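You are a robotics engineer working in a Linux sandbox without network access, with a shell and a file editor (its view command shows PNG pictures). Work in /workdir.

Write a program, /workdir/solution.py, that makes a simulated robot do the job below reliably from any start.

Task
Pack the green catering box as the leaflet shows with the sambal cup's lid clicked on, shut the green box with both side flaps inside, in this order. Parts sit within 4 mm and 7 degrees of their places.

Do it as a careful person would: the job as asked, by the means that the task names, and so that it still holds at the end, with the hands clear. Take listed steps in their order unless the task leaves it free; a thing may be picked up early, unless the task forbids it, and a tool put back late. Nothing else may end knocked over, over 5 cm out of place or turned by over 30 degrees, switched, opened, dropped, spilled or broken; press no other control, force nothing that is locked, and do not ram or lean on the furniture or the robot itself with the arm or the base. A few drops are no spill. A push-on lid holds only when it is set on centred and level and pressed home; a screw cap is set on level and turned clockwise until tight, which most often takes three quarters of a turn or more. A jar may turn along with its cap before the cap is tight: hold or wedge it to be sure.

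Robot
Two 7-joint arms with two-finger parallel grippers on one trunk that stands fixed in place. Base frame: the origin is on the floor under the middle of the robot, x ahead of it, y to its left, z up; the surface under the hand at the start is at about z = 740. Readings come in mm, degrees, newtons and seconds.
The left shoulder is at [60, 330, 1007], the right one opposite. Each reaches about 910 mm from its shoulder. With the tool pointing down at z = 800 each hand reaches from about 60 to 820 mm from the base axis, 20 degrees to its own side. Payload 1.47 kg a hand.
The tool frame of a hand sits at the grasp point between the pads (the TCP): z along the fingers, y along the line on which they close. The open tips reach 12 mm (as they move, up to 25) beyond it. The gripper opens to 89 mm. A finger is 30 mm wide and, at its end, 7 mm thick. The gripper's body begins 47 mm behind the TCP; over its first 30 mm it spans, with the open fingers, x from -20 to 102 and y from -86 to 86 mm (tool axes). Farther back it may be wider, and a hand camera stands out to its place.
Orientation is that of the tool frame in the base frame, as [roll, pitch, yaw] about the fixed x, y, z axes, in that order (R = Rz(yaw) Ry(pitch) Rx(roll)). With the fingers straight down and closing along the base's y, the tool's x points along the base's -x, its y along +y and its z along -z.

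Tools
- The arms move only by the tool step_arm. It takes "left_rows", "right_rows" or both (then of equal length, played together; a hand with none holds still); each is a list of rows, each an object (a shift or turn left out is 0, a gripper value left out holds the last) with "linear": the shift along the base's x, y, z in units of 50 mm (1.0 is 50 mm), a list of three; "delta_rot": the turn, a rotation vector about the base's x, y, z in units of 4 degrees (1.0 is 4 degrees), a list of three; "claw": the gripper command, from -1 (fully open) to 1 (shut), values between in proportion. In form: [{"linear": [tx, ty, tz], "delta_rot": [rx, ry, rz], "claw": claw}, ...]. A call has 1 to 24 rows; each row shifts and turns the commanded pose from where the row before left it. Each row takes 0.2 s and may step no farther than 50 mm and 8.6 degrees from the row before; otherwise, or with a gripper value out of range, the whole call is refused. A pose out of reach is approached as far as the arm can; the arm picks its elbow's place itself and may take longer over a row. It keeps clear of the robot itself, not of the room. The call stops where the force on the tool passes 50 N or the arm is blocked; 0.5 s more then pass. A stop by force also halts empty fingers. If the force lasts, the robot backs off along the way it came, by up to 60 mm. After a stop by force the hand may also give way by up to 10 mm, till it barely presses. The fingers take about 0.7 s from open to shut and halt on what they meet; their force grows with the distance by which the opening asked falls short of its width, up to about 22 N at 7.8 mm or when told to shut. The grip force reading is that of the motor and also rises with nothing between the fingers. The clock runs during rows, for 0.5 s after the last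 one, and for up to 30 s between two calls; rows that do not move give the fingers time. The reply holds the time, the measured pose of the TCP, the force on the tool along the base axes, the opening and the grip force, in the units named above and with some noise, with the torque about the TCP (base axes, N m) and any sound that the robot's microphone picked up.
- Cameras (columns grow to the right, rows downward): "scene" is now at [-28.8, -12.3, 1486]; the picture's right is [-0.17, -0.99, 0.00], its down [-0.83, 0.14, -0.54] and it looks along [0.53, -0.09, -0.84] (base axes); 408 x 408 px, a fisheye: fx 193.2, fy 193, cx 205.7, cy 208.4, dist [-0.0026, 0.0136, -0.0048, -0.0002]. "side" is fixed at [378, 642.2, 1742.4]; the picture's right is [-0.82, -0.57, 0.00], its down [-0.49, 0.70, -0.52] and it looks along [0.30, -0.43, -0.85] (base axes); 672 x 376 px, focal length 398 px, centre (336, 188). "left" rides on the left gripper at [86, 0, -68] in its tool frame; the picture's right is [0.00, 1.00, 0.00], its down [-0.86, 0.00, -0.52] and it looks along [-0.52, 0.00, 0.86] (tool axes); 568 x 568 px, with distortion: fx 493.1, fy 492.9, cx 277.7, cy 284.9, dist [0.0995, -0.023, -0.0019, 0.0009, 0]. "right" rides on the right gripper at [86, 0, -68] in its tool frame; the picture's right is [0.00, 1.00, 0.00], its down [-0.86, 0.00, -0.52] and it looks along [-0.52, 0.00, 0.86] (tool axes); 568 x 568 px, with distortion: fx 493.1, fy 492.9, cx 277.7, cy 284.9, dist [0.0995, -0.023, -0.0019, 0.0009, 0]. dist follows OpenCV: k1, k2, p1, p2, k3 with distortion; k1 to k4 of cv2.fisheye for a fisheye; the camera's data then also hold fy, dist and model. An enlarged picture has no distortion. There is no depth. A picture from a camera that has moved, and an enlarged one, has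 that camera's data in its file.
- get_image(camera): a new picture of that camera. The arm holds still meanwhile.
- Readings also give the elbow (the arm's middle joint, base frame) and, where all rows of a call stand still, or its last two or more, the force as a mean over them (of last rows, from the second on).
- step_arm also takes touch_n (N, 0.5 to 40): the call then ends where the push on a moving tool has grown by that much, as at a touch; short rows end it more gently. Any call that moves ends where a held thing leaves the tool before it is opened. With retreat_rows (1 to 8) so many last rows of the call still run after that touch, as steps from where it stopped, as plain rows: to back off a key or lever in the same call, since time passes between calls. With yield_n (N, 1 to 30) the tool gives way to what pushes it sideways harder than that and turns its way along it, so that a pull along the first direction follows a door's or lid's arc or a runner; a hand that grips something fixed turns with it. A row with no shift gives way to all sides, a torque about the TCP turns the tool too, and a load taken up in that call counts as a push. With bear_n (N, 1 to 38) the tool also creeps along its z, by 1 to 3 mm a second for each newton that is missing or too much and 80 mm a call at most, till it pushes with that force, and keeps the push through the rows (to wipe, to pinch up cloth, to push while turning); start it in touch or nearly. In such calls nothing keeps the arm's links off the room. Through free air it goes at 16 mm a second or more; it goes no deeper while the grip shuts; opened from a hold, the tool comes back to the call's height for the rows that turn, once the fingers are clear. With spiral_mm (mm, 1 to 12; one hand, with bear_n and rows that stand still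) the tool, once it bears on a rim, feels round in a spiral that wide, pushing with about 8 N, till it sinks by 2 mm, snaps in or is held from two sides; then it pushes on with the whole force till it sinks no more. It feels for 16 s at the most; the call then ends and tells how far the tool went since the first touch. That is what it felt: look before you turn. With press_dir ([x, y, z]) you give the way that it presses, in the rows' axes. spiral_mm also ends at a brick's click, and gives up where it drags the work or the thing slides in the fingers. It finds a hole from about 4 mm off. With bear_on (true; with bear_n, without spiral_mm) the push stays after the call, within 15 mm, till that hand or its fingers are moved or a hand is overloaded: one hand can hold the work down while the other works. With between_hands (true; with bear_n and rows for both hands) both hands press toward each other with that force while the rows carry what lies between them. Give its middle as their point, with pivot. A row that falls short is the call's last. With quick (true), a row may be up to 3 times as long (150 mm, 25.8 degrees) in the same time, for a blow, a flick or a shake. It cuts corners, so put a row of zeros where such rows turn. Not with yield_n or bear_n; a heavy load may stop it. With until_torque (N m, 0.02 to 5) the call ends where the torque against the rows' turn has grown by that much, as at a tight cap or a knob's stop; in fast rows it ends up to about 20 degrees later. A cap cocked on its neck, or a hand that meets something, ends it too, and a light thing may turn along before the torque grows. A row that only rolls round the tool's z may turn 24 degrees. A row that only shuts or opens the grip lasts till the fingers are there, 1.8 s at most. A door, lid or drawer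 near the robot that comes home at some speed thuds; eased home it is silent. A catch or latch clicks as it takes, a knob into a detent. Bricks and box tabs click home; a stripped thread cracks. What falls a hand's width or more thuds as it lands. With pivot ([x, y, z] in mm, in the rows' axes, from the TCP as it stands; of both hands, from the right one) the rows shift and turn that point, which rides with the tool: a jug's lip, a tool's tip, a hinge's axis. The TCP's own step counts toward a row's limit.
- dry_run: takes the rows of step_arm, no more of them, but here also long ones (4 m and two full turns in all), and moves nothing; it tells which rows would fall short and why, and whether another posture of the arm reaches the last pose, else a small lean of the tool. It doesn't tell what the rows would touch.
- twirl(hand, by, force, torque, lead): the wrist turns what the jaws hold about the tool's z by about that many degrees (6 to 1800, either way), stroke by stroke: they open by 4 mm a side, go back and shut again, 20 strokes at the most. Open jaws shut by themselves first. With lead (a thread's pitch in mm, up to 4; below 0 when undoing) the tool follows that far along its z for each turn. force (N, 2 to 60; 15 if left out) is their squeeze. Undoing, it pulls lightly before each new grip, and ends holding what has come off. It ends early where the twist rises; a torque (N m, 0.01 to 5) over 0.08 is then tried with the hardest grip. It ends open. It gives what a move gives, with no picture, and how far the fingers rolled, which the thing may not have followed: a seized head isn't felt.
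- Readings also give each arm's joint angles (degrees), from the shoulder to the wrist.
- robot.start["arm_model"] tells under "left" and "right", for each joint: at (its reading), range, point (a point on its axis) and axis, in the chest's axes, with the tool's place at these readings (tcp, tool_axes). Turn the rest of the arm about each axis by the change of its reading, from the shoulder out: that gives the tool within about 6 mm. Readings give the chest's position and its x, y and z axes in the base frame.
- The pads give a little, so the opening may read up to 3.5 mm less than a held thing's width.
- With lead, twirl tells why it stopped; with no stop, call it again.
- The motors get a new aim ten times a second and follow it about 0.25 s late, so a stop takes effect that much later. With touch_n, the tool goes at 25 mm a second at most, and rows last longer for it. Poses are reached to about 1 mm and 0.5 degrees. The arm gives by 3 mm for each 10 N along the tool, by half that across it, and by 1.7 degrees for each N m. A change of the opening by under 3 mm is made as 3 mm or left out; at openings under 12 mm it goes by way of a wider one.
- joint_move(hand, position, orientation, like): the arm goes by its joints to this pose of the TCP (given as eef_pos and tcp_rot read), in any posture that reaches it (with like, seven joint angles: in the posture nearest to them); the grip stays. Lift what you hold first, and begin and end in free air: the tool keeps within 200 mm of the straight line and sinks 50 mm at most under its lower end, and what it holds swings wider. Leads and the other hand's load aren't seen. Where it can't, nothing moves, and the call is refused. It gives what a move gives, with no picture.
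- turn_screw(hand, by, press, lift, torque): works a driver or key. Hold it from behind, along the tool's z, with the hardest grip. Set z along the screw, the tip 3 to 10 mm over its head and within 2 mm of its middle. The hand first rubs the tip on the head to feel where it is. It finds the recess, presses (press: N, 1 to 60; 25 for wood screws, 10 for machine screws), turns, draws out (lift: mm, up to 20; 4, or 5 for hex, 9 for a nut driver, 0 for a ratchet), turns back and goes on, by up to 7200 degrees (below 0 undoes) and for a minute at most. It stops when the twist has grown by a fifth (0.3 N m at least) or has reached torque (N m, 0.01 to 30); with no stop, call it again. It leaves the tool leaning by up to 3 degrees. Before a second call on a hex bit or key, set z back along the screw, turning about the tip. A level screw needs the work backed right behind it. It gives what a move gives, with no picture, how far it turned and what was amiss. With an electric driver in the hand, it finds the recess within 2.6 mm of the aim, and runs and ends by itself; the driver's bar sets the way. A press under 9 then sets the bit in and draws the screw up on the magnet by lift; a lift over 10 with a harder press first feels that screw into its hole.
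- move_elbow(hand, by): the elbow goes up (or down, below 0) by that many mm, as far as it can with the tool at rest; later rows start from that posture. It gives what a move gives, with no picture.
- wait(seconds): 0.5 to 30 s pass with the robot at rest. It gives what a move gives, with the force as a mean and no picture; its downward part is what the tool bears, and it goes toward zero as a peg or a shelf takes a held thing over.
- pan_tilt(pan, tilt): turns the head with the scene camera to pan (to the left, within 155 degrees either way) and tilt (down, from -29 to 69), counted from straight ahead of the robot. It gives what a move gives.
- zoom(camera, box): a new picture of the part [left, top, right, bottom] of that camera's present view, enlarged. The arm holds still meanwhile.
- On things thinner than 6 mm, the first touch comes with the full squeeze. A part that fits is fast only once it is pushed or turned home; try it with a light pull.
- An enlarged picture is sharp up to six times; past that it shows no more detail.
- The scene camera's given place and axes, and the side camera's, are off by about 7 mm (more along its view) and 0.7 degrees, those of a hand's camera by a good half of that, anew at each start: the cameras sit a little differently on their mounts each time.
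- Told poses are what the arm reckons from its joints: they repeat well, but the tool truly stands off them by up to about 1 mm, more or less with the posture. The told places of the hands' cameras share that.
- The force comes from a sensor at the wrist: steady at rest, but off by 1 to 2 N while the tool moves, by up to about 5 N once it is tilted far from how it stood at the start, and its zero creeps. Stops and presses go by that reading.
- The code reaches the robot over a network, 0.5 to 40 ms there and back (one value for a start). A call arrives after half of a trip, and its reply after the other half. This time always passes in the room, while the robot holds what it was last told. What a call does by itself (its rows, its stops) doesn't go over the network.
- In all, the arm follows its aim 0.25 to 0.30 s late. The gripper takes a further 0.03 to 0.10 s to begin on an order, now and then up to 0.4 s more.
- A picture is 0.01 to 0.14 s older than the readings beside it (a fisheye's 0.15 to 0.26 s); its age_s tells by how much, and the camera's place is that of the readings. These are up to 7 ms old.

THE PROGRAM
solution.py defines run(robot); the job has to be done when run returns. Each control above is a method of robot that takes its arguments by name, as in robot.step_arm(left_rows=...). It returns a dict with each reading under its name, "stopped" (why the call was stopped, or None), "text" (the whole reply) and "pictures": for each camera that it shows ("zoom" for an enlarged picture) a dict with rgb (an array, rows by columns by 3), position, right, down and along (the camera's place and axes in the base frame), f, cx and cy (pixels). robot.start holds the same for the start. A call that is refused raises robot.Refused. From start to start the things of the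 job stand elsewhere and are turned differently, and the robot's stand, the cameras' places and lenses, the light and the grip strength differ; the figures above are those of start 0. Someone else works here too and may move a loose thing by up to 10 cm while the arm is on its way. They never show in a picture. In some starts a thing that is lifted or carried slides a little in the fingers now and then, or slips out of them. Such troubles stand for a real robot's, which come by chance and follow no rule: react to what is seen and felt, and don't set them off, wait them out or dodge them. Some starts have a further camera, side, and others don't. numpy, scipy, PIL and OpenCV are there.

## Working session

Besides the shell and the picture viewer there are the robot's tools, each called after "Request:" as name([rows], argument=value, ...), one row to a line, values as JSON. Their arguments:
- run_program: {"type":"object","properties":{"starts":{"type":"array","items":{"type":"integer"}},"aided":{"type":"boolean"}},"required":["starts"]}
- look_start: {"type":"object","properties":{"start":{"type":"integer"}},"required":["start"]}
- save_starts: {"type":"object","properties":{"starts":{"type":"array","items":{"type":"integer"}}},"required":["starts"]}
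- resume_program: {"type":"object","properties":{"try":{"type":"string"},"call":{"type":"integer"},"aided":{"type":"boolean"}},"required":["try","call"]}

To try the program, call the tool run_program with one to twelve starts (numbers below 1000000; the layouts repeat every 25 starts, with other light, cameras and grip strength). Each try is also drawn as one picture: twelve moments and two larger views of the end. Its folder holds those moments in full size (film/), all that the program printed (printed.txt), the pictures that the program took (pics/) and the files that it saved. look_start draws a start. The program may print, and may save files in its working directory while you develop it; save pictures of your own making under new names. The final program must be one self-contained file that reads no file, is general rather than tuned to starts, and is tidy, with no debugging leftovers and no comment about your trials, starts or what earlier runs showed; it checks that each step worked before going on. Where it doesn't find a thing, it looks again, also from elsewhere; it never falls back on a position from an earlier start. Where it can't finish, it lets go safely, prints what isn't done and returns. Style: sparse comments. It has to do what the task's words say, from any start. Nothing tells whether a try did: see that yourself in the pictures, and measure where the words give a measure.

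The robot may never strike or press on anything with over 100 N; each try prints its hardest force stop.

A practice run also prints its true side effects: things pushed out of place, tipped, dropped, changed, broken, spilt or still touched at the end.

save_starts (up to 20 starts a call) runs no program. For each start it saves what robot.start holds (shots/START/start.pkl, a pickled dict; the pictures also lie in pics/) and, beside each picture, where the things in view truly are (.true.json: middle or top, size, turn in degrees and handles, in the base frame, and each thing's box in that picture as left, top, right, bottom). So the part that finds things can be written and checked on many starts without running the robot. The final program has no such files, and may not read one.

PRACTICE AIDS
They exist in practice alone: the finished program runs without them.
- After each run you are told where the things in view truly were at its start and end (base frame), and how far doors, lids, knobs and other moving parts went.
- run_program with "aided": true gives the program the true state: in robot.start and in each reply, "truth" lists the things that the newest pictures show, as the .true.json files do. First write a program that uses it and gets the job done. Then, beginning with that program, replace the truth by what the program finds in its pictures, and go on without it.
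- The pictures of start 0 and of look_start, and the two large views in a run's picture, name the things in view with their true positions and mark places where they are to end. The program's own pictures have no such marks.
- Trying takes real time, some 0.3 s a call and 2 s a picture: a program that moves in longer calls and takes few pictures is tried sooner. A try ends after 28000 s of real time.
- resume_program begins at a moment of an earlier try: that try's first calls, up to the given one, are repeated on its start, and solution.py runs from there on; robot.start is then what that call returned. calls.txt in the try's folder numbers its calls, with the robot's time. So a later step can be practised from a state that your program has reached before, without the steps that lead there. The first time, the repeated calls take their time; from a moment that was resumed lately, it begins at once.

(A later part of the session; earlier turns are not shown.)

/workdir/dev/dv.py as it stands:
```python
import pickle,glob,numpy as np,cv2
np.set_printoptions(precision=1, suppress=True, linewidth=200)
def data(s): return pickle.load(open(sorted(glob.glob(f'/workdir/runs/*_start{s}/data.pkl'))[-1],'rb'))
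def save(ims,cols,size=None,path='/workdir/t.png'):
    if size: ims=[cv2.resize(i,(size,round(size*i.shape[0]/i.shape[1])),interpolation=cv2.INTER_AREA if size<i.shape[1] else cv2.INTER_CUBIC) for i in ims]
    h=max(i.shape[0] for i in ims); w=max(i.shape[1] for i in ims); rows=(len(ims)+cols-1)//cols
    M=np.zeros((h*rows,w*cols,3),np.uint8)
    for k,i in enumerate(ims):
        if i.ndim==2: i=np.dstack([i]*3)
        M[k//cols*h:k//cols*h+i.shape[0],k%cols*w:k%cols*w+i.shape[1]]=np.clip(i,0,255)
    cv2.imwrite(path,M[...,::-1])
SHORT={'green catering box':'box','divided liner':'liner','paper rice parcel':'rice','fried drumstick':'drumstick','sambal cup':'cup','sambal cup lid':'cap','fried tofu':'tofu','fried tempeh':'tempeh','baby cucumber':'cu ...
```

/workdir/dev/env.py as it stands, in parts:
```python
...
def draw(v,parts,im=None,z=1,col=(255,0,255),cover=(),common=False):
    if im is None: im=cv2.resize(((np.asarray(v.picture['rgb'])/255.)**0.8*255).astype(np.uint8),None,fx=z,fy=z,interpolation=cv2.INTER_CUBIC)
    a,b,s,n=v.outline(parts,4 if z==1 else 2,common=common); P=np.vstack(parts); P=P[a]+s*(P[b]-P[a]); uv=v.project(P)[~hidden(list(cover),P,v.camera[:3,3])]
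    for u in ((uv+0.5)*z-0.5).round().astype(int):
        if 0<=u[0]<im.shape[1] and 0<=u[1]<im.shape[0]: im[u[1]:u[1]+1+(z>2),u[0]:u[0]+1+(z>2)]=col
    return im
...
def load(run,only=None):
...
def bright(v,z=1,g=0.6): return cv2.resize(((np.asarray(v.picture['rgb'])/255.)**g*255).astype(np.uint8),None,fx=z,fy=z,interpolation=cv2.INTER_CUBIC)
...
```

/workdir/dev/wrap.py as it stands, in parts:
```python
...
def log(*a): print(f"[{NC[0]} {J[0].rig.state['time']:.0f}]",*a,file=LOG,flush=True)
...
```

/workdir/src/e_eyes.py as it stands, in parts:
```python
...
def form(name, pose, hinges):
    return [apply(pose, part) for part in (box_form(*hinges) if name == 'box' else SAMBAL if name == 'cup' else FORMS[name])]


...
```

Request:
run_program(starts=[116,52,29,35,38,39,42,43], aided=true)

```text
start 116: the program ran to its end; ended at 891 s after 692 calls; force stops 0; side effects: none; picture: runs/048_start116/film.png
truly, at the start (base frame, mm): green catering box middle [647.0, 53.0, 769.0], turned 124.0 degrees; divided liner middle [393.0, 182.0, 753.0], turned 58.0 degrees; paper rice parcel middle [710.0, 406.0, 764.0], turned -107.0 degrees; baby cucumber middle [706.0, -140.0, 756.0], turned -10.0 degrees; fried drumstick middle [678.0, 300.0, 760.0], turned -99.0 degrees; sambal cup middle [647.0, -406.0, 755.0], turned 141.0 degrees; fried tofu middle [706.0, -205.0, 758.0], turned -95.0 degrees; fried tempeh middle [706.0, -268.0, 760.0], turned -86.0 degrees; sambal cup lid middle [566.0, -226.0, 745.0], turned -168.0 degrees; lid side flap middle [508.0, 107.0, 856.0], turned to -0.0 degrees (shut 101.0, open 0.0); box lid middle [575.0, 4.0, 865.0], turned to -8.1 degrees (shut 97.0, open 0.0); lid side flap middle [645.0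, -96.0, 856.0], turned to -0.0 degrees (shut 101.0, open 0.0); shallow steel dish middle [706.0, -205.0, 746.0], turned -90.0 degrees; shallow steel dish middle [691.0, 344.0, 746.0], turned -107.0 degrees
truly, at the end (base frame, mm): green catering box middle [503.0, -36.0, 769.0], turned -91.0 degrees; divided liner middle [503.0, -37.0, 754.0], turned -92.0 degrees; paper rice parcel middle [522.0, 20.0, 763.0], turned 88.0 degrees; baby cucumber middle [463.0, 19.0, 756.0], turned 89.0 degrees; fried drumstick middle [536.0, -68.0, 760.0], turned -91.0 degrees; sambal cup middle [478.0, -35.0, 758.0], turned -80.0 degrees; fried tofu middle [477.0, -78.0, 758.0], turned -91.0 degrees; fried tempeh middle [476.0, -108.0, 759.0], turned -92.0 degrees; sambal cup lid middle [478.0, -35.0, 772.0], turned -23.0 degrees; lid side flap middle [510.0, -135.0, 775.0], turned to 96.9 degrees (shut 101.0, open 0.0)
truly, parts that move: lid side flap turns from 101 (shut) to 0 (open) degrees: -0 at the start, -0 to -0 on the way, -0 at the end; box lid turns from 97 (shut) to 0 (open) degrees: -8.1 at the start, -12.2 to 98 on the way, 98 at the end; lid side flap turns from 101 (shut) to 0 (open) degrees: -0 at the start, -0 to -0 on the way, -0 at the end; lid side flap turns from 101 (shut) to 0 (open) degrees: -0 at the start, -0 to -0 on the way, -0 at the end; lid side flap turns from 101 (shut) to 0 (open) degrees: -0 at the start, -0 to -0 on the way, -0 at the end; lid side flap turns from 101 (shut) to 0 (open) degrees: -0 at the start, -0 to -0 on the way, -0 at the end; lid side flap turns from 101 (shut) to 0 (open) degrees: -0 at the start, -0 to -0 on the way, -0 at the end; lid side flap turns from 101 (shut) to 0 (open) degrees: -0 at the start, -0 to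 -0 on the way, -0 at the end
The box is packed and shut.
t=891 cpu=48 line[ 1.   0.  -0.5]-1 drum[ 0.5  0.1 -0.5]0 rice[-0.5  0.3 -1.5]-1 cup[-1.  -0.5 -1.5] cap[-1.  -0.5 -0.5] tofu[ 0.  -0.3 -1. ]0 temp[-0.3 -0.7 -1.5]-1 cucu[ 1.3 -0.2 -1. ]0

start 52: the program ran to its end; ended at 733 s after 526 calls; force stops 0; side effects: none; picture: runs/048_start52/film.png
truly, at the start (base frame, mm): green catering box middle [413.0, 93.0, 769.0], turned 41.0 degrees; divided liner middle [543.0, 384.0, 753.0], turned -62.0 degrees; paper rice parcel middle [736.0, 353.0, 764.0], turned -91.0 degrees; baby cucumber middle [648.0, -221.0, 756.0], turned -17.0 degrees; fried drumstick middle [735.0, 243.0, 760.0], turned -83.0 degrees; sambal cup middle [537.0, -82.0, 755.0], turned 150.0 degrees; fried tofu middle [640.0, -285.0, 758.0], turned -102.0 degrees; fried tempeh middle [633.0, -348.0, 760.0], turned -93.0 degrees; sambal cup lid middle [636.0, 93.0, 745.0], turned -65.0 degrees; lid side flap middle [451.0, 237.0, 856.0], turned to -0.0 degrees (shut 101.0, open 0.0); box lid middle [357.0, 158.0, 865.0], turned to -8.1 degrees (shut 97.0, open 0.0); lid side flap middle [265.0, 77.0, 856.0], turned to -0.0 degrees (shut 101.0, open 0.0); shallow steel dish middle [640.0, -285.0, 746.0], turned -97.0 degrees; shallow steel dish middle [735.0, 288.0, 746.0], turned -91.0 degrees
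truly, at the end (base frame, mm): green catering box middle [371.0, 0.0, 769.0], turned -90.0 degrees; divided liner middle [370.0, 0.0, 754.0], turned -90.0 degrees; paper rice parcel middle [389.0, 58.0, 763.0], turned 88.0 degrees; baby cucumber middle [648.0, -221.0, 756.0], turned -17.0 degrees; fried drumstick middle [405.0, -31.0, 760.0], turned -90.0 degrees; sambal cup middle [464.0, -144.0, 755.0], turned 152.0 degrees; fried tofu middle [640.0, -285.0, 758.0], turned -102.0 degrees; fried tempeh middle [633.0, -348.0, 760.0], turned -93.0 degrees; sambal cup lid middle [636.0, 93.0, 745.0], turned -65.0 degrees; lid side flap middle [456.0, -123.0, 856.0], turned to -0.0 degrees (shut 101.0, open 0.0); lid side flap middle [457.0, 123.0, 856.0], turned to -0.0 degrees (shut 101.0, open 0.0); box lid middle [459.0, 0.0, 864.0], turned to -9.5 degrees (shut 97.0, open 0.0)
truly, parts that move: lid side flap turns from 101 (shut) to 0 (open) degrees: -0 at the start, -0 to -0 on the way, -0 at the end; box lid turns from 97 (shut) to 0 (open) degrees: -8.1 at the start, -9.5 to -8.1 on the way, -9.5 at the end; lid side flap turns from 101 (shut) to 0 (open) degrees: -0 at the start, -0 to -0 on the way, -0 at the end; lid side flap turns from 101 (shut) to 0 (open) degrees: -0 at the start, -0 to -0 on the way, -0 at the end; lid side flap turns from 101 (shut) to 0 (open) degrees: -0 at the start, -0 to -0 on the way, -0 at the end; lid side flap turns from 101 (shut) to 0 (open) degrees: -0 at the start, -0 to -0 on the way, -0 at the end; lid side flap turns from 101 (shut) to 0 (open) degrees: -0 at the start, -0 to -0 on the way, -0 at the end; lid side flap turns from 101 (shut) to 0 (open) degrees: -0 at the start, -0 to -0 on the way, -0 at the end
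Trying again: the cup is not where it was
Trying again: the cup is not where it was
Trying again: the cup is not where it was
Trying again: the cup is not where it was
Trying again: the cup is not where it was
Trying again: the cup is not where it was
Trying again: the cup is not where it was
Giving up: the right hand has no free way. Not done: pack the cup, pack the cap, pack the tofu, pack the tempeh, pack the cucumber, shut the box.
t=733 cpu=119 line[-0.  -1.  -0.5]0 drum[ 0.1  0.5 -0.5]0 rice[-2.2  0.3 -1.5]-2 cup[143.6 117.5  -4.5] cap[-93.4 289.5 -27.5] tofu[242.6 294.   -1. ]-12 temp[275.2 287.   -0.5]-3 cucu[276.6 317.8  -1. ]73

start 29: the program ran to its end; ended at 934 s after 705 calls; force stops 0; side effects: none; picture: runs/048_start29/film.png
truly, at the start (base frame, mm): green catering box middle [490.0, -71.0, 769.0], turned -44.0 degrees; divided liner middle [809.0, -7.0, 753.0], turned 105.0 degrees; paper rice parcel middle [576.0, 343.0, 764.0], turned -66.0 degrees; baby cucumber middle [775.0, -210.0, 756.0], turned -15.0 degrees; fried drumstick middle [620.0, 242.0, 760.0], turned -58.0 degrees; sambal cup middle [660.0, 23.0, 755.0], turned -137.0 degrees; fried tofu middle [770.0, -274.0, 758.0], turned -100.0 degrees; fried tempeh middle [764.0, -337.0, 760.0], turned -91.0 degrees; sambal cup lid middle [648.0, -335.0, 745.0], turned -144.0 degrees; lid side flap middle [461.0, 76.0, 856.0], turned to -0.0 degrees (shut 101.0, open 0.0); box lid middle [550.0, -9.0, 865.0], turned to -8.1 degrees (shut 97.0, open 0.0); lid side flap middle [637.0, -96.0, 856.0], turned to -0.0 degrees (shut 101.0, open 0.0); shallow steel dish middle [602.0, 283.0, 746.0], turned -66.0 degrees
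truly, at the end (base frame, mm): green catering box middle [402.0, -2.0, 769.0], turned -90.0 degrees; divided liner middle [401.0, -3.0, 754.0], turned -91.0 degrees; paper rice parcel middle [420.0, 53.0, 763.0], turned 90.0 degrees; baby cucumber middle [361.0, 52.0, 756.0], turned 89.0 degrees; fried drumstick middle [435.0, -32.0, 760.0], turned -91.0 degrees; sambal cup middle [377.0, -2.0, 758.0], turned 135.0 degrees; fried tofu middle [377.0, -45.0, 758.0], turned -90.0 degrees; fried tempeh middle [375.0, -76.0, 759.0], turned -91.0 degrees; sambal cup lid middle [377.0, -2.0, 772.0], turned -27.0 degrees; lid side flap middle [410.0, -101.0, 775.0], turned to 96.9 degrees (shut 101.0, open 0.0); lid side flap middle [412.0, 97.0, 775.0], turned to 96.9 degrees (shut 101.0, open 0.0)
truly, parts that move: lid side flap turns from 101 (shut) to 0 (open) degrees: -0 at the start, -0 to -0 on the way, -0 at the end; box lid turns from 97 (shut) to 0 (open) degrees: -8.1 at the start, -13 to 98 on the way, 98 at the end; lid side flap turns from 101 (shut) to 0 (open) degrees: -0 at the start, -0 to -0 on the way, -0 at the end; lid side flap turns from 101 (shut) to 0 (open) degrees: -0 at the start, -0 to -0 on the way, -0 at the end; lid side flap turns from 101 (shut) to 0 (open) degrees: -0 at the start, -0 to -0 on the way, -0 at the end; lid side flap turns from 101 (shut) to 0 (open) degrees: -0 at the start, -0 to -0 on the way, -0 at the end; lid side flap turns from 101 (shut) to 0 (open) degrees: -0 at the start, -0 to -0 on the way, -0 at the end; lid side flap turns from 101 (shut) to 0 (open) degrees: -0 at the start, -0 to -0 on the way, -0 at the end
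Trying again: stopped in row 5 (right hand): the force on the tool changed by as much as was asked; the commanded pose now lies on the row's line, as far along as the tool got
The box is packed and shut.
t=934 cpu=76 line[ 1.  -1.  -0.5]-1 drum[-0.9 -0.5 -0.5]-1 rice[ 0.8  0.3 -1.5]0 cup[-0.4 -0.5 -1.5] cap[-0.4 -0.5 -0.5] tofu[ 0.6  0.  -1. ]-0 temp[ 1.2 -2.  -1.5]-1 cucu[ 1.6 -0.2 -1. ]-1

start 35: the program ran to its end; ended at 1124 s after 842 calls; force stops 0; side effects: none; picture: runs/048_start35/film.png
truly, at the start (base frame, mm): green catering box middle [661.0, -78.0, 769.0], turned 95.0 degrees; divided liner middle [422.0, -104.0, 753.0], turned 33.0 degrees; paper rice parcel middle [618.0, 313.0, 764.0], turned -62.0 degrees; baby cucumber middle [694.0, -317.0, 756.0], turned 9.0 degrees; fried drumstick middle [669.0, 216.0, 760.0], turned -54.0 degrees; sambal cup middle [500.0, -404.0, 755.0], turned -94.0 degrees; fried tofu middle [715.0, -379.0, 758.0], turned -76.0 degrees; fried tempeh middle [735.0, -438.0, 760.0], turned -67.0 degrees; sambal cup lid middle [522.0, -243.0, 745.0], turned -11.0 degrees; lid side flap middle [588.0, -207.0, 856.0], turned to -0.0 degrees (shut 101.0, open 0.0); box lid middle [575.0, -85.0, 865.0], turned to -8.1 degrees (shut 97.0, open 0.0); lid side flap middle [567.0, 37.0, 856.0], turned to -0.0 degrees (shut 101.0, open 0.0)
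truly, at the end (base frame, mm): green catering box middle [435.0, -4.0, 769.0], turned -92.0 degrees; divided liner middle [438.0, -5.0, 754.0], turned -92.0 degrees; paper rice parcel middle [456.0, 51.0, 763.0], turned 89.0 degrees; baby cucumber middle [397.0, 52.0, 756.0], turned 89.0 degrees; fried drumstick middle [470.0, -34.0, 760.0], turned -90.0 degrees; sambal cup middle [412.0, -3.0, 758.0], turned 56.0 degrees; fried tofu middle [411.0, -46.0, 758.0], turned -92.0 degrees; fried tempeh middle [408.0, -76.0, 759.0], turned 87.0 degrees; sambal cup lid middle [412.0, -3.0, 772.0], turned 22.0 degrees; lid side flap middle [441.0, -103.0, 775.0], turned to 96.9 degrees (shut 101.0, open 0.0); lid side flap middle [447.0, 95.0, 775.0], turned to 96.9 degrees (shut 101.0, open 0.0)
truly, parts that move: lid side flap turns from 101 (shut) to 0 (open) degrees: -0 at the start, -0 to -0 on the way, -0 at the end; box lid turns from 97 (shut) to 0 (open) degrees: -8.1 at the start, -11.3 to 98 on the way, 98 at the end; lid side flap turns from 101 (shut) to 0 (open) degrees: -0 at the start, -0 to -0 on the way, -0 at the end; lid side flap turns from 101 (shut) to 0 (open) degrees: -0 at the start, -0 to -0 on the way, -0 at the end; lid side flap turns from 101 (shut) to 0 (open) degrees: -0 at the start, -0 to -0 on the way, -0 at the end; lid side flap turns from 101 (shut) to 0 (open) degrees: -0 at the start, -0 to -0 on the way, -0 at the end; lid side flap turns from 101 (shut) to 0 (open) degrees: -0 at the start, -0 to -0 on the way, -0 at the end; lid side flap turns from 101 (shut) to 0 (open) degrees: -0 at the start, -0 to -0 on the way, -0 at the end
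Trying again: the rice slipped out of the fingers
Trying again: the rice slipped out of the fingers
The box is packed and shut.
t=1124 cpu=82 line[ 0.9  3.  -0.5]0 drum[-2.1  2.5 -0.5]2 rice[ 0.1  1.4 -1.5]1 cup[-0.6  1.5 -1.5] cap[-0.6  1.5 -0.5] tofu[ 0.4  2.5 -1. ]0 temp[ 0.1  0.5 -1.5]-1 cucu[ 1.   0.9 -1. ]1

start 38: the program ran to its end; ended at 1233 s after 878 calls; force stops 0; side effects: none; picture: runs/048_start38/film.png
truly, at the start (base frame, mm): green catering box middle [449.0, 11.0, 769.0], turned -10.0 degrees; divided liner middle [460.0, 241.0, 753.0], turned -102.0 degrees; paper rice parcel middle [690.0, 282.0, 764.0], turned -103.0 degrees; baby cucumber middle [608.0, -199.0, 756.0], turned 18.0 degrees; fried drumstick middle [666.0, 175.0, 760.0], turned -95.0 degrees; sambal cup middle [463.0, -155.0, 755.0], turned -16.0 degrees; fried tofu middle [638.0, -257.0, 758.0], turned -67.0 degrees; fried tempeh middle [667.0, -313.0, 760.0], turned -58.0 degrees; sambal cup lid middle [833.0, -93.0, 745.0], turned 7.0 degrees; lid side flap middle [342.0, 115.0, 856.0], turned to -0.0 degrees (shut 101.0, open 0.0); box lid middle [463.0, 96.0, 865.0], turned to -8.1 degrees (shut 97.0, open 0.0); lid side flap middle [584.0, 74.0, 856.0], turned to -0.0 degrees (shut 101.0, open 0.0); shallow steel dish middle [638.0, -257.0, 746.0], turned -62.0 degrees
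truly, at the end (base frame, mm): green catering box middle [434.0, 35.0, 769.0], turned -75.0 degrees; divided liner middle [433.0, 34.0, 754.0], turned -76.0 degrees; paper rice parcel middle [436.0, 93.0, 763.0], turned 104.0 degrees; baby cucumber middle [379.0, 77.0, 756.0], turned 105.0 degrees; fried drumstick middle [474.0, 14.0, 760.0], turned -74.0 degrees; sambal cup middle [409.0, 28.0, 758.0], turned 131.0 degrees; fried tofu middle [420.0, -12.0, 758.0], turned -73.0 degrees; fried tempeh middle [429.0, -42.0, 759.0], turned -75.0 degrees; sambal cup lid middle [409.0, 28.0, 772.0], turned 83.0 degrees; lid side flap middle [488.0, 167.0, 858.0], turned to 54.9 degrees (shut 101.0, open 0.0); box lid middle [536.0, 62.0, 856.0], turned to -25.4 degrees (shut 97.0, open 0.0); lid side flap middle [563.0, -58.0, 849.0], turned to -0.2 degrees (shut 101.0, open 0.0)
truly, parts that move: lid side flap turns from 101 (shut) to 0 (open) degrees: -0 at the start, -0 to -0 on the way, -0 at the end; box lid turns from 97 (shut) to 0 (open) degrees: -8.1 at the start, -28 to -8.1 on the way, -25.4 at the end; lid side flap turns from 101 (shut) to 0 (open) degrees: -0 at the start, -0 to -0 on the way, -0 at the end; lid side flap turns from 101 (shut) to 0 (open) degrees: -0 at the start, -0 to -0 on the way, -0 at the end; lid side flap turns from 101 (shut) to 0 (open) degrees: -0 at the start, -0 to -0 on the way, -0 at the end; lid side flap turns from 101 (shut) to 0 (open) degrees: -0 at the start, -0 to -0 on the way, -0 at the end; lid side flap turns from 101 (shut) to 0 (open) degrees: -0 at the start, -0 to -0 on the way, -0 at the end; lid side flap turns from 101 (shut) to 0 (open) degrees: -0 at the start, -0 to -0 on the way, -0 at the end
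Trying again: stopped in row 5 (right hand): the arm was blocked (forearm on something outside); the commanded pose is now the measured one
Trying again: the right hand has no free way
Trying again: the right hand has no free way
Trying again: the right hand has no free way
Trying again: the right hand has no free way
Trying again: the right hand has no free way
Trying again: the right hand has no free way
Trying again: the right hand has no free way
Giving up: the right hand has no free way. Not done: shut the box.
t=1233 cpu=90 line[ 0.7 -1.2 -0.5]-1 drum[-0.3 -0.3 -0.5]1 rice[ 0.3 -0.8 -1.5]-1 cup[-0.1 -1.5 -1.5] cap[-0.1 -1.5 -0.5] tofu[-0.6 -0.7 -1. ]2 temp[ 0.3  0.2 -1.5]0 cucu[ 0.8 -1.5 -1. ]0

start 39: the program ran to its end; ended at 1306 s after 978 calls; force stops 0; side effects: none; picture: runs/048_start39/film.png
truly, at the start (base frame, mm): green catering box middle [585.0, -90.0, 769.0], turned 122.0 degrees; divided liner middle [439.0, 261.0, 753.0], turned -87.0 degrees; paper rice parcel middle [707.0, 258.0, 764.0], turned -92.0 degrees; baby cucumber middle [870.0, -221.0, 756.0], turned -42.0 degrees; fried drumstick middle [703.0, 148.0, 760.0], turned -84.0 degrees; sambal cup middle [606.0, -360.0, 755.0], turned 69.0 degrees; fried tofu middle [835.0, -276.0, 758.0], turned -127.0 degrees; fried tempeh middle [802.0, -330.0, 760.0], turned -118.0 degrees; sambal cup lid middle [431.0, -312.0, 745.0], turned 150.0 degrees; box lid middle [512.0, -136.0, 865.0], turned to -8.1 degrees (shut 97.0, open 0.0); lid side flap middle [578.0, -239.0, 856.0], turned to -0.0 degrees (shut 101.0, open 0.0); lid side flap middle [449.0, -30.0, 856.0], turned to -0.0 degrees (shut 101.0, open 0.0)
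truly, at the end (base frame, mm): green catering box middle [433.0, -37.0, 769.0], turned -90.0 degrees; divided liner middle [434.0, -38.0, 754.0], turned -91.0 degrees; paper rice parcel middle [452.0, 18.0, 763.0], turned 89.0 degrees; baby cucumber middle [393.0, 19.0, 756.0], turned 89.0 degrees; fried drumstick middle [469.0, -68.0, 760.0], turned -90.0 degrees; sambal cup middle [410.0, -37.0, 758.0], turned -175.0 degrees; fried tofu middle [409.0, -79.0, 758.0], turned 89.0 degrees; fried tempeh middle [408.0, -110.0, 759.0], turned -91.0 degrees; sambal cup lid middle [410.0, -37.0, 772.0], turned 172.0 degrees; lid side flap middle [442.0, -136.0, 775.0], turned to 96.9 degrees (shut 101.0, open 0.0)
truly, parts that move: box lid turns from 97 (shut) to 0 (open) degrees: -8.1 at the start, -13.2 to 98 on the way, 98 at the end; lid side flap turns from 101 (shut) to 0 (open) degrees: -0 at the start, -0 to -0 on the way, -0 at the end; lid side flap turns from 101 (shut) to 0 (open) degrees: -0 at the start, -0 to -0 on the way, -0 at the end; lid side flap turns from 101 (shut) to 0 (open) degrees: -0 at the start, -0 to -0 on the way, -0 at the end; lid side flap turns from 101 (shut) to 0 (open) degrees: -0 at the start, -0 to -0 on the way, -0 at the end; lid side flap turns from 101 (shut) to 0 (open) degrees: -0 at the start, -0 to -0 on the way, -0 at the end; lid side flap turns from 101 (shut) to 0 (open) degrees: -0 at the start, -0 to -0 on the way, -0 at the end; lid side flap turns from 101 (shut) to 0 (open) degrees: -0 at the start, -0 to -0 on the way, -0 at the end
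Trying again: the cucumber slipped out of the fingers
Trying again: the cucumber slipped out of the fingers
Trying again: the cucumber slipped out of the fingers
Trying again: the cucumber slipped out of the fingers
Trying again: the cucumber slipped out of the fingers
The box is packed and shut.
t=1306 cpu=86 line[ 1.   1.  -0.5]-1 drum[ 0.1  2.5 -0.5]0 rice[ 0.8  1.3 -1.5]-1 cup[-0.4  1.5 -1.5] cap[-0.4  1.5 -0.5] tofu[-0.4  1.  -1. ]-1 temp[ 0.2  0.  -1.5]-1 cucu[-0.4  0.8 -1. ]-1

start 42: the program ran to its end; ended at 978 s after 699 calls; force stops 0; side effects: meal tofu broken; picture: runs/048_start42/film.png
truly, at the start (base frame, mm): green catering box middle [392.0, -38.0, 769.0], turned 171.0 degrees; divided liner middle [424.0, 204.0, 753.0], turned -125.0 degrees; paper rice parcel middle [705.0, 269.0, 764.0], turned -103.0 degrees; baby cucumber middle [707.0, -245.0, 756.0], turned 28.0 degrees; fried drumstick middle [681.0, 162.0, 760.0], turned -95.0 degrees; sambal cup middle [654.0, -86.0, 755.0], turned -58.0 degrees; fried tofu middle [747.0, -296.0, 758.0], turned -57.0 degrees; fried tempeh middle [785.0, -345.0, 760.0], turned -48.0 degrees; sambal cup lid middle [506.0, -320.0, 745.0], turned -144.0 degrees; box lid middle [378.0, -123.0, 865.0], turned to -8.1 degrees (shut 97.0, open 0.0); lid side flap middle [257.0, -101.0, 856.0], turned to -0.0 degrees (shut 101.0, open 0.0); lid side flap middle [500.0, -141.0, 856.0], turned to -0.0 degrees (shut 101.0, open 0.0); shallow steel dish middle [690.0, 206.0, 746.0], turned -103.0 degrees
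truly, at the end (base frame, mm): green catering box middle [434.0, -69.0, 769.0], turned -105.0 degrees; divided liner middle [432.0, -70.0, 754.0], turned -105.0 degrees; paper rice parcel middle [465.0, -19.0, 763.0], turned 76.0 degrees; baby cucumber middle [707.0, -245.0, 756.0], turned 28.0 degrees; fried drumstick middle [458.0, -107.0, 760.0], turned -102.0 degrees; sambal cup middle [409.0, -65.0, 758.0], turned 13.0 degrees; fried tofu middle [747.0, -295.0, 758.0], turned -53.0 degrees; fried tempeh middle [785.0, -345.0, 760.0], turned -48.0 degrees; sambal cup lid middle [409.0, -65.0, 772.0], turned -159.0 degrees; lid side flap middle [487.0, -210.0, 855.0], turned to -0.1 degrees (shut 101.0, open 0.0); box lid middle [521.0, -92.0, 863.0], turned to -11.5 degrees (shut 97.0, open 0.0); lid side flap middle [550.0, 28.0, 855.0], turned to -0.1 degrees (shut 101.0, open 0.0)
truly, parts that move: box lid turns from 97 (shut) to 0 (open) degrees: -8.1 at the start, -11.5 to -8.1 on the way, -11.5 at the end; lid side flap turns from 101 (shut) to 0 (open) degrees: -0 at the start, -0 to -0 on the way, -0 at the end; lid side flap turns from 101 (shut) to 0 (open) degrees: -0 at the start, -0 to -0 on the way, -0 at the end; lid side flap turns from 101 (shut) to 0 (open) degrees: -0 at the start, -0 to -0 on the way, -0 at the end; lid side flap turns from 101 (shut) to 0 (open) degrees: -0 at the start, -0 to -0 on the way, -0 at the end; lid side flap turns from 101 (shut) to 0 (open) degrees: -0 at the start, -0 to -0 on the way, -0 at the end; lid side flap turns from 101 (shut) to 0 (open) degrees: -0 at the start, -0 to -0 on the way, -0 at the end; lid side flap turns from 101 (shut) to 0 (open) degrees: -0 at the start, -0 to -0 on the way, -0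 at the end
Trying again: the cap does not go over the rim
Trying again: the tofu is not between the fingers
Trying again: the tofu is not where it was
Trying again: the tofu is not between the fingers
Trying again: the tofu is not where it was
Trying again: the tofu is not where it was
Trying again: the tofu is not where it was
Trying again: the tofu is not where it was
Giving up: the tofu is not where it was. Not done: pack the tofu, pack the tempeh, pack the cucumber, shut the box.
t=978 cpu=132 line[ 1.5 -1.7 -0.5]0 drum[-0.4 -0.5 -0.5]3 rice[-0.5 -0.7 -1.5]1 cup[ 2.2 -0.7 -1.5] cap[ 2.2 -0.7 -0.5] tofu[ 94.9 385.8  -1. ]52 temp[103.  435.5  -0.5]57 cucu[154.9 350.   -1. ]-47

start 43: the program ran to its end; ended at 605 s after 416 calls; force stops 0; side effects: none; picture: runs/048_start43/film.png
truly, at the start (base frame, mm): green catering box middle [492.0, -158.0, 769.0], turned -38.0 degrees; divided liner middle [755.0, -47.0, 753.0], turned 169.0 degrees; paper rice parcel middle [652.0, 316.0, 764.0], turned -79.0 degrees; baby cucumber middle [830.0, -215.0, 756.0], turned -18.0 degrees; fried drumstick middle [673.0, 208.0, 760.0], turned -71.0 degrees; sambal cup middle [583.0, -383.0, 755.0], turned 115.0 degrees; fried tofu middle [821.0, -280.0, 758.0], turned -103.0 degrees; fried tempeh middle [813.0, -342.0, 760.0], turned -94.0 degrees; sambal cup lid middle [455.0, -324.0, 745.0], turned -120.0 degrees; lid side flap middle [448.0, -15.0, 856.0], turned to -0.0 degrees (shut 101.0, open 0.0); box lid middle [546.0, -90.0, 865.0], turned to -8.1 degrees (shut 97.0, open 0.0); lid side flap middle [640.0, -168.0, 856.0], turned to -0.0 degrees (shut 101.0, open 0.0); shallow steel dish middle [664.0, 252.0, 746.0], turned -79.0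 degrees
truly, at the end (base frame, mm): green catering box middle [436.0, 1.0, 769.0], turned -90.0 degrees; divided liner middle [435.0, 1.0, 754.0], turned -90.0 degrees; paper rice parcel middle [452.0, 57.0, 763.0], turned 90.0 degrees; baby cucumber middle [830.0, -215.0, 756.0], turned -18.0 degrees; fried drumstick middle [470.0, -28.0, 760.0], turned -89.0 degrees; sambal cup middle [411.0, 2.0, 758.0], turned -100.0 degrees; fried tofu middle [821.0, -280.0, 758.0], turned -103.0 degrees; fried tempeh middle [813.0, -342.0, 760.0], turned -94.0 degrees; sambal cup lid middle [363.0, -248.0, 745.0], turned -132.0 degrees; lid side flap middle [522.0, 124.0, 855.0], turned to -0.0 degrees (shut 101.0, open 0.0); lid side flap middle [522.0, -122.0, 856.0], turned to -0.0 degrees (shut 101.0, open 0.0); box lid middle [525.0, 1.0, 864.0], turned to -10.2 degrees (shut 97.0, open 0.0)
truly, parts that move: lid side flap turns from 101 (shut) to 0 (open) degrees: -0 at the start, -0 to -0 on the way, -0 at the end; box lid turns from 97 (shut) to 0 (open) degrees: -8.1 at the start, -10.2 to -8.1 on the way, -10.2 at the end; lid side flap turns from 101 (shut) to 0 (open) degrees: -0 at the start, -0 to -0 on the way, -0 at the end; lid side flap turns from 101 (shut) to 0 (open) degrees: -0 at the start, -0 to -0 on the way, -0 at the end; lid side flap turns from 101 (shut) to 0 (open) degrees: -0 at the start, -0 to -0 on the way, -0 at the end; lid side flap turns from 101 (shut) to 0 (open) degrees: -0 at the start, -0 to -0 on the way, -0 at the end; lid side flap turns from 101 (shut) to 0 (open) degrees: -0 at the start, -0 to -0 on the way, -0 at the end; lid side flap turns from 101 (shut) to 0 (open) degrees: -0 at the start, -0 to -0 on the way, -0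 at the end
Trying again: stopped in row 5 (right hand): the force on the tool changed by as much as was asked; the commanded pose now lies on the row's line, as far along as the tool got
Trying again: the cap slipped out of the fingers
Trying again: the right camera cannot get there
Trying again: the right camera cannot get there
Trying again: the right camera cannot get there
Trying again: the right camera cannot get there
Trying again: the right camera cannot get there
Trying again: the right camera cannot get there
Giving up: the right camera cannot get there. Not done: pack the cap, pack the tofu, pack the tempeh, pack the cucumber, shut the box.
t=605 cpu=54 line[-0.  -1.  -0.5]0 drum[-1.9  0.5 -0.5]1 rice[-0.2 -1.7 -1.5]0 cup[-1.4 -0.5 -1.5] cap[248.6 -48.5 -27.5] tofu[238.6 410.   -1. ]-13 temp[270.2 402.   -0.5]-4 cucu[271.6 434.8  -1. ]72
```

```bash
cd /workdir; cat > dev/lg.sh <<'E'
#!/bin/bash
# lg.sh run start pattern before after : the log round the first match
grep -m${M:-1} -E -B${4:-6} -A${5:-6} "$3" /workdir/runs/$1_start$2/log.txt | sed -E "s/\.0([], ])/\1/g; s/\. / /g; s/\.\]/]/g; s/  +/ /g; s/\[ /[/g; s/^\[([0-9]+) [0-9]+\]/\1/; s/the force on the tool changed.*tool got/TOUCH/; s/; the commanded pose is now the measured one//" | grep -vE "^[0-9]+ (unload|recover|TROUBLE in pack)" | cut -c1-${W:-150}
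E
chmod +x dev/lg.sh; dev/lg.sh 048 52 "TROUBLE" 12 26; echo; dev/lg.sh 048 52 "NOWAY" 3 1
```

```text
195 fit liner [49, 50] 0.73 moved 0.1 err [0 -0.5 -0 ] -0.2 
195 fit drumstick [49, 50] 0.94 moved 0.1 err [0.3 -0.4 -0 ] -0.7 
195 fit rice [49, 50] 0.78 moved 1.9 err [0.8 -0.5 1 ] -0.5 
195 ALL line[-0 -1 -0.5]0 drum[0.1 0.5 -0.5]0 rice[-2.2 0.3 -1.5]-2
195 RESULT rice[-2.2 0.3 -1.5]-2 believed [1.8 2.3] l[48,-21,1,150,-4,28,9] r[-7,-17,0,102,13,96,85]
195 pack cup
195 take cup
198 fit cup [51] 0.90 moved 0.9 err [-0.3 -0.9 -0 ] 
202 fit cup [52] 0.61 moved 0.8 err [-0.3 -1.7 0 ] 
203 MOVED cup [537, -82, 755] -> [498, -115, 755] 151 0 pack/take
204 MOVED cup [498, -115, 755] -> [464, -144, 755] 152 0 pack/take
208 fit cup [53] 0.02 moved 0.4 err [77.5 54.7 0 ] 
209 TROUBLE in take the cup is not where it was
209 hunt cup
215 search cup 2 0.83 err [-0.9 -0.5 -1.2] 
237 LOCATE cup [56, 57, 58, 59] 0.71 tilt 0 true 0 err [-1 -0.7 -0 ] in False
237 inspect
244 fit box [60, 61] 0.94 moved 0.3 err [0.5 -0.6 -0.5] -0.1 [104.2 0.5 2.5]
244 fit box [60] 0.97 moved 0.2 err [0.6 -0.7 -0.5] -0.1 [104.3 0 2.2]
244 fit box [61] 0.94 moved 0.3 err [0.2 -0.5 -0.5] -0.1 [104.5 0.6 1.3]
244 fit liner [60, 61] 0.72 moved 0.2 err [0.2 -0.8 -0 ] -0.3 
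244 fit drumstick [60, 61] 0.92 moved 0.2 err [0.4 -0.6 -0 ] -0.9 
244 fit rice [60, 61] 0.70 moved 0.5 err [0.6 -0.8 1 ] -0.3 
244 pack cup
244 set_aside cup
244 rescue cup
244 RESCUE cup 3s right cost 30 pick 312/-38 place 30/-38 tilt 0 at [480 -240 740] w 40/60 out [0 0 1]
244 take cup
249 fit cup [62] 0.83 moved 0.7 err [-1.2 -1.2 -0 ] 
253 fit cup [63] 0.61 moved 1.4 err [-1.1 -2.5 0 ] 
259 fit cup [64] 0.00 moved 0 err [-1.1 -2.5 0 ] 
260 TROUBLE in take the cup is not where it was
260 TROUBLE in rescue the cup is not where it was

519 RESCUE cup 3s right cost 34 pick 331/-38 place 30/-38 tilt 0 at [480 -240 740] w 40/60 out [0 0 1]
519 take cup
524 fit cup [128] 0.82 moved 0.6 err [-1 -1.3 -0 ] 
526 NOWAY right [430.2 -310.5 1166.7] l[-6,-18,0,103,13,96,86] r[-8,-18,2,103,13,96,85] [469.8 -148.9 848.5] 1
526 NOWAY right [430.2 -310.5 1166.7] l[-6,-18,0,103,13,96,86] r[-8,-18,2,103,13,96,85] [469.8 -148.9 848.5] 1
```

```bash
cd /workdir; dev/lg.sh 048 43 "TROUBLE" 6 34
```

```text
58 mounts [2.2 -1.1 -5.5 5.4 -1.6 4.2] [-3.8 -0.1 -4.2 -4.5 -1.7 -1.4] err [-0.1 0.7 -0.5] -0.1
58 pack liner
58 take liner
61 fit liner [20] 0.84 moved 0.6 err [-1.5 -1.6 0 ] 0.2 
64 fit liner [21] 0.79 moved 0.9 err [-2.4 -1.7 0 ] 0.4 
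66 STOP step_arm stopped in row 5 (right hand): TOUCH l[-6,-18,0,102,13,96,85] r[24,66,-1,49,-7,56,38]
67 TROUBLE in take stopped in row 5 (right hand): TOUCH
68 hunt liner
73 search liner 2 0.91 err [-0.8 0.1 -0 ] 0.2
82 LOCATE liner [24, 25, 26, 27] 0.90 tilt 0 true 0 err [0.8 -0.6 -0 ] in False
82 pack liner
82 take liner
84 fit liner [28] 0.91 moved 0.3 err [-1.2 0.3 -0 ] 0.2 
87 fit liner [29] 0.84 moved 1.7 err [-2.1 -1.2 -0 ] 0.3 
94 grip 0 2.1 16.9
95 took right 180/26 cost 45 width 2.1 force 16.5
95 bring right
107 held 31 err [-1.3 0.2 4 ] -0.4 tilt 1 2.1 15.9 J3 5.4
108 fit box [32] 0.96 moved 2.4 err [-0.9 -1.6 -0.5] -0.1 [106 0.9 0.7]
112 put right
113 STOP step_arm stopped in row 3 (right hand): TOUCH l[-6,-18,0,102,13,96,85] r[28,20,9,130,51,23,-100]
114 held 33 err [-1.9 -0.2 3.8] 0.2 tilt 0 2.1 16.1 J3 9.3
114 BEFORE line[1 2 -0.5]0 tilt 0 box [436, 1, 769] -90 line[1 2 -0.5]0 lid -9.7 hand r 180/26
117 held 34 err [-0.8 0.1 3.9] 0.2 tilt 0 12 0.1 J3 9.3
117 AFTER line[0 1 -0.5]0 tilt 0 box [436, 1, 769] -90 line[0 1 -0.5]0 lid -9.8 hand r 180/26
118 inspect
123 fit box [35, 36] 0.93 moved 1.6 err [-0.8 1.1 -0.5] -0.1 [104.3 0.3 0.9]
123 fit box [35] 0.98 moved 0.4 err [-0.5 0.9 -0.5] -0.1 [105 0.1 0.9]
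123 fit box [36] 0.98 moved 0.4 err [-1 1.4 -0.5] -0.1 [106.3 0.7 0.9]
123 fit liner [35, 36] 0.69 moved 0.9 err [-0.3 0.9 -0 ] 0 
123 ALL line[0 1 -0.5]0
123 RESULT line[0 1 -0.5]0 believed [0.9 0.1] l[-6,-18,0,102,13,96,85] r[42,-19,1,153,-9,15,14]
123 pack drumstick
123 take drumstick
126 fit drumstick [37] 0.95 moved 0.5 err [-0.8 1.6 0 ] -0 
129 fit drumstick [38] 0.76 moved 1.3 err [0.3 1 0 ] -0.1 
132 fit drumstick [39] 0.49 moved 0.6 err [0.6 0.6 0 ] -0.3 
```

```bash
cd /workdir; dev/lg.sh 048 43 "SLIP" 8 16; echo; dev/lg.sh 048 29 "TROUBLE" 4 2;  dev/lg.sh 048 52 "RESCUE" 0 0; grep -E "TROUBLE in take|fit cup \[[0-9]+\]" runs/048_start52/log.txt | sed -n '8,30p' | cut -c1-80 | tr '\n' ';' | sed 's/  */ /g'; cd dev; timeout 100 python3 - <<'E'
from env import *
ims=[]
for run,idx,name in (('048_start52',(62,63,64),'cup'),):
    rig,V=load(run,idx)
    for i in idx:
        v=V[i]; v.arm.mount=v.s['mount']; ims.append(draw(v,form(name,v.s['at'][name],None),bright(v),common=True))
rig,V=load('048_start43',(20,21))
for i in (21,): v=V[i]; ims.append(bright(v))
save(ims,4,380)
E
```

```text
315 take cap
318 fit cap [74] 1.00 moved 0.9 err [1.7 0.4 -0 ] 
321 fit cap [75] 0.95 moved 1.2 err [2.1 1.5 -0 ] 
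326 fit cap [76] 0.86 moved 0.2 err [2.2 1.4 0 ] 
327 grip 37 44.7 19.6
328 took right 180/0 cost 19 width 44.7 force 19.9
328 bring right
330 STOP step_arm stopped in row 6 (right hand): the held thing left the tool l[-6,-18,0,102,13,96,86] r[10,1,13,140,-1,40,-50]
333 SLIP cap ['pack', 'bring'] from [457.1 -322.5 740 ] at [435.3 -165.3 811.8] lies [405, -245, 745] -1 tilt 180 [740, 750] box [435.9 1.2]
333 TROUBLE in bring the cap slipped out of the fingers
334 hunt cap
335 POSTURE right [10 -2 13 139 0 43 -50] like [65 1 0 111 -40 97 127] got [30 1 35 111 -40 97 127] [363 -58 1047]
339 search cap 2 0.99 err [1.4 1.2 -0.2] 
345 LOCATE cap [80, 81, 82] 1.00 tilt 0 true 180 err [1.8 1.3 -0 ] in False
345 HOLLOW [79.3 92.8 27.9] 180
345 inspect
349 fit box [83, 84] 0.92 moved 1.3 err [-0.9 1 -0.5] -0.1 [105.8 0.2 0.9]
349 fit box [83] 0.97 moved 0.4 err [-0.5 0.9 -0.5] -0.1 [105.9 0.1 0.9]
349 fit box [84] 0.97 moved 0.4 err [-1.3 1.1 -0.5] -0.1 [106.5 0.7 0.9]
349 fit liner [83, 84] 0.64 moved 0.3 err [-0.8 1.8 -0 ] 0.2 
349 fit drumstick [83, 84] 0.91 moved 0.4 err [-0.4 1.5 -0 ] -0.5 

57 take liner
59 fit liner [20] 0.95 moved 2 err [-1 -1.2 0 ] 0.1 
62 fit liner [21] 0.65 moved 2.2 err [0.2 -3.1 0 ] 0.1 
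64 STOP step_arm stopped in row 5 (right hand): TOUCH l[-6,-17,0,102,13,96,86] r[23,67,0,50,-3,43,10]
65 TROUBLE in take stopped in row 5 (right hand): TOUCH
65 TROUBLE in set_aside stopped in row 5 (right hand): TOUCH
244 RESCUE cup 3s right cost 30 pick 312/-38 place 30/-38 tilt 0 at [480 -240 740] w 40/60 out [0 0 1]
[260 342] TROUBLE in take the cup is not where it was;[291 394] fit cup [73] 0.80 moved 0.5 err [-1.1 -1.3 0. ] ;[299 403] fit cup [74] 0.56 moved 1.8 err [ 0.5 -2.3 0. ] ;[305 408] fit cup [75] 0.00 moved 0.0 err [ 0.5 -2.3 0. ] ;[306 410] TROUBLE in take the cup is not where it was;[334 456] fit cup [84] 0.85 moved 0.2 err [-1.2 -1.3 0. ] ;[338 462] fit cup [85] 0.57 moved 1.3 err [-0.1 -2.1 0. ] ;[344 468] fit cup [86] 0.00 moved 0.0 err [-0.1 -2.1 0. ] ;[345 469] TROUBLE in take the cup is not where it was;[374 515] fit cup [95] 0.93 moved 0.3 err [-1. -1.4 0. ] ;[380 524] fit cup [96] 0.58 moved 0.7 err [-1.4 -2. 0. ] ;[386 529] fit cup [97] 0.00 moved 0.0 err [-1.4 -2. 0. ] ;[387 530] TROUBLE in take the cup is not where it was;[426 586] fit cup [106] 0.88 moved 0.5 err [-1. -1.2 0. ] ;[430 594] fit cup [107] 0.60 moved 1.6 err [-1.6 -2.6 0. ] ;[436 599] fit cup [108] 0.00 moved 0.0 err [-1.6 -2.6 0. ] ;[437 600] TROUBLE in take the cup is not where it was;[474 656] fit cup [117] 0.89 moved 0.5 err [-1. -1.3 -0. ] ;[478 663] fit cup [118] 0.59 moved 1.0 err [-1.1 -2.3 -0. ] ;[484 668] fit cup [119] 0.00 moved 0.0 err [-1.1 -2.3 -0. ] ;[485 670] TROUBLE in take the cup is not where it was;[524 727] fit cup [128] 0.82 moved 0.6 err [-1. -1.3 -0. ] ;[526 733] TROUBLE in take the right hand has no free way;
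```

View /workdir/t.png

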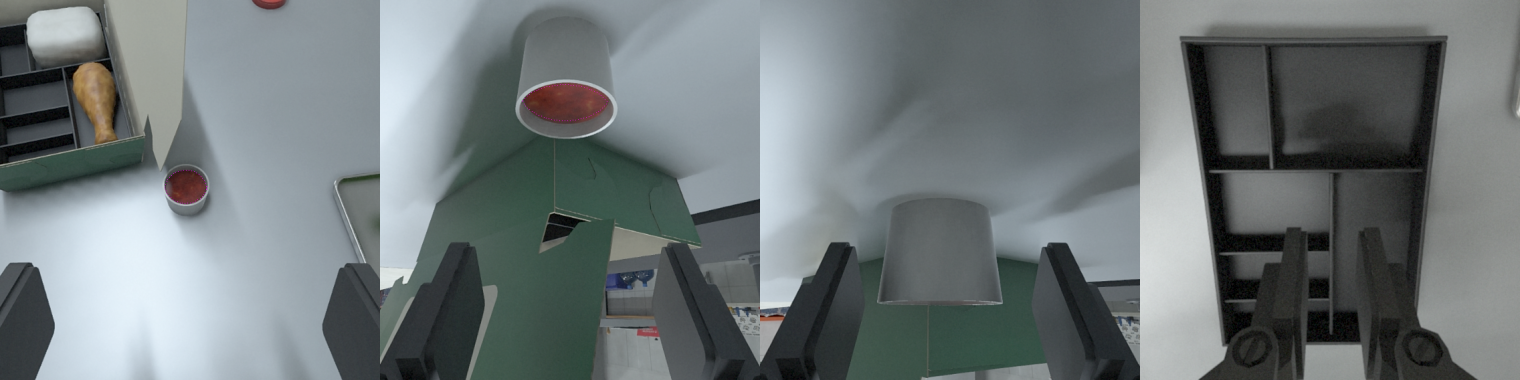

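```bash
cd /workdir; t(){ sed -E "s/\.0([], ])/\1/g; s/\. / /g; s/\.\]/]/g; s/  +/ /g; s/\[ /[/g; s/, /,/g"; }; awk '$1>=65&&$1<=67 || $1>=88&&$1<=94' runs/048_start43/trace.txt | t; awk '$1>=63&&$1<=65' runs/048_start29/trace.txt | t; echo; dev/lg.sh 048 38 "TROUBLE" 12 8; grep -E "fit box.*\[1[12][0-9]" runs/048_start38/log.txt | head -3 | cut -c1-120;  n=$(grep -m1 -oE "^\[[0-9]+ [0-9]+\] STOP.*blocked" runs/048_start38/log.txt | tr -d '[' | cut -d' ' -f1); awk -v n=$n '$1>=n-5&&$1<=n+12' runs/048_start38/trace.txt | t | cut -c1-130
```

```text
65 pack/take step_ 1 1.7s r [757.2 -53.5 820 ] [24,62,-1,49,-7,59,37] w18.5 g0.1 F[-0.1 0.2 -0.6]
66 pack/take step_ 5 2.5s r [757.5 -54.5 782 ] [24,66,-1,49,-7,56,38] w18.5 g0.2 F[-0.2 0.2 -0.2]
67 pack/take step_ 4 2.2s r [757.1 -54 845.3] [24,61,-1,46,-6,63,36] w18.5 g0.1 F[-0.2 0 -0.7]
88 pack/take step_ 1 1.0s r [754.1 -52.7 820.3] [26,52,-2,72,-23,37,52] w18.5 g0.3 F[-0.8 0.4 -0.8]
89 pack/take step_ 5 2.4s r [756 -52.6 777.5] [26,56,-3,71,-24,33,54] w18.5 g0 F[-0.6 0.1 1.7]
90 pack/take step_ 1 0.8s r [755 -51.9 777 ] [26,56,-3,72,-24,33,54] w18.5 g0.1 F[0.1 0.5 3.5]
91 pack/take step_ 1 0.8s r [755 -52 776.9] [26,56,-3,72,-24,33,53] w18.5 g0.1 F[-0.7 1.1 4.5]
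92 pack/take step_ 1 0.7s r [755 -52.1 776.8] [26,56,-3,72,-24,32,54] w18.5 g0.1 F[-0.3 1.7 5 ]
94 pack/take step_ 1 1.3s r [755.1 -53.9 776.1] [26,56,-3,72,-24,32,54] w2.1 g16.9 F[-0.9 0.3 4.3]
63 set_aside/take step_ 1 1.2s r [789.5 -36.6 821.2] [23,63,0,50,-3,46,9] w18.5 g0 F[0.6 -0.1 0.6]
64 set_aside/take step_ 5 2.5s r [789.5 -36.5 779.9] [23,67,0,50,-3,43,10] w18.5 g0.1 F[0.2 0 0.9]
65 set_aside/take step_ 4 1.4s r [789 -37 847.6] [23,61,0,49,-3,50,9] w18.5 g0 F[0.4 -0.2 -0.1]

148 fit box [40] 0.99 moved 0.2 err [-0 -0.4 -0.5] -0.3 [106.2 -2 -0.9]
148 fit liner [39, 40] 0.71 moved 0.9 err [-1 0.7 -0 ] 0.4 
148 ALL line[1 -0.3 -0.5]-1
148 RESULT line[1 -0.3 -0.5]-1 believed [0.9 0.3] l[42,-14,3,142,-22,36,51] r[-5,-18,0,103,13,96,85]
148 pack drumstick
148 take drumstick
151 fit drumstick [41] 0.95 moved 2.6 err [1.8 2.4 0 ] 0.2 
154 fit drumstick [42] 0.86 moved 2.3 err [-0.2 1.3 0 ] -0 
156 STOP step_arm stopped in row 5 (right hand): the arm was blocked (forearm on something outside) l[-6,-18,0,102,13,96,85] r[39,62,3,62,10,23,-58]
156 TEXT step_arm the right forearm leant on something, up to 39 N
156 TEXT step_arm hardest press of base, trunk or arm so far: 39 N
156 TEXT step_arm stops so far: 1
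157 TROUBLE in take stopped in row 5 (right hand): the arm was blocked (forearm on something outside)
158 hunt drumstick
163 search drumstick 2 0.91 err [-0.1 0.1 -0.1] -0.0
172 LOCATE drumstick [45, 46, 47, 48] 0.93 tilt 0 true 0 err [-0.1 -0.2 0 ] in False
172 inspect
[87 113]   fit box [20, 21, 22, 23, 24, 25] 0.59 moved 0.9 err [ 1.2 -0.  -0.5] -0.4 [113.8   4.7   3.4]
[87 113]   fit box [20, 21, 22, 23, 24, 25] 0.58 moved 0.9 err [ 1.2 -0.1 -0.5] -0.4 [126.1   8.9   8. ]
[178 252]   fit box [49, 50] 0.91 moved 1.4 err [-0.3  0.2 -0.5] -0.5 [111.3   1.2  -0.1]
152 pack/take step_ 1 1.2s r [665.7 35.6 967.7] [16,37,3,80,63,60,-104] w60.1 g0 F[-0.7 -0.6 1.3]
153 pack/take joint 0 1.8s r [662.6 192.1 848.4] [39,56,2,65,10,29,-58] w60.1 g0 F[0 0.4 0.4]
155 pack/take step_ 1 1.6s r [661 193.7 826.6] [39,57,2,66,10,25,-58] w60.1 g0 F[0 0.4 0.8]
156 pack/take step_ 5 2.9s r [673.9 198.4 810.6] [39,62,3,62,10,23,-58] w60.1 g0 F[0.2 0.3 0.9]
157 pack/take step_ 3 1.1s r [660.5 193.4 846.8] [39,55,2,66,9,28,-57] w60.1 g0 F[0.1 0.5 0.6]
158 recover step_ 1 1.6s r [660.8 193.6 857.5] [39,54,2,66,9,28,-56] w60.1 g0.1 F[0.2 0.3 1 ]
159 recover/hunt joint 0 3.6s r [429.7 -310.6 1167.4] [-5,-18,0,102,13,96,86] w60.1 g0 F[-0.1 0.2 0.5]
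160 recover/hunt joint 0 2.5s l [501.2 143.6 1025.9] [31,-20,2,143,-76,35,102] w88.5 g0.1 F[0.2 0.5 0.2]
162 recover/hunt joint 0 2.8s l [630 184.9 1072.2] [18,-1,-4,113,0,37,0] w88.5 g0.1 F[0.1 0.4 -0.1]
164 recover/hunt joint 0 3.9s l [676.4 313.3 890.4] [-19,54,0,66,58,96,-127] w88.5 g0 F[0.3 0.7 0 ]
166 recover/hunt joint 0 2.6s l [553.5 266.5 883 ] [-8,5,1,145,119,52,-153] w88.5 g0 F[0.5 0.9 -0.3]
168 recover/hunt joint 0 5.8s l [429.9 310.6 1166.8] [-8,-18,2,103,13,96,85] w88.5 g0 F[-0.1 0.2 0 ]
```

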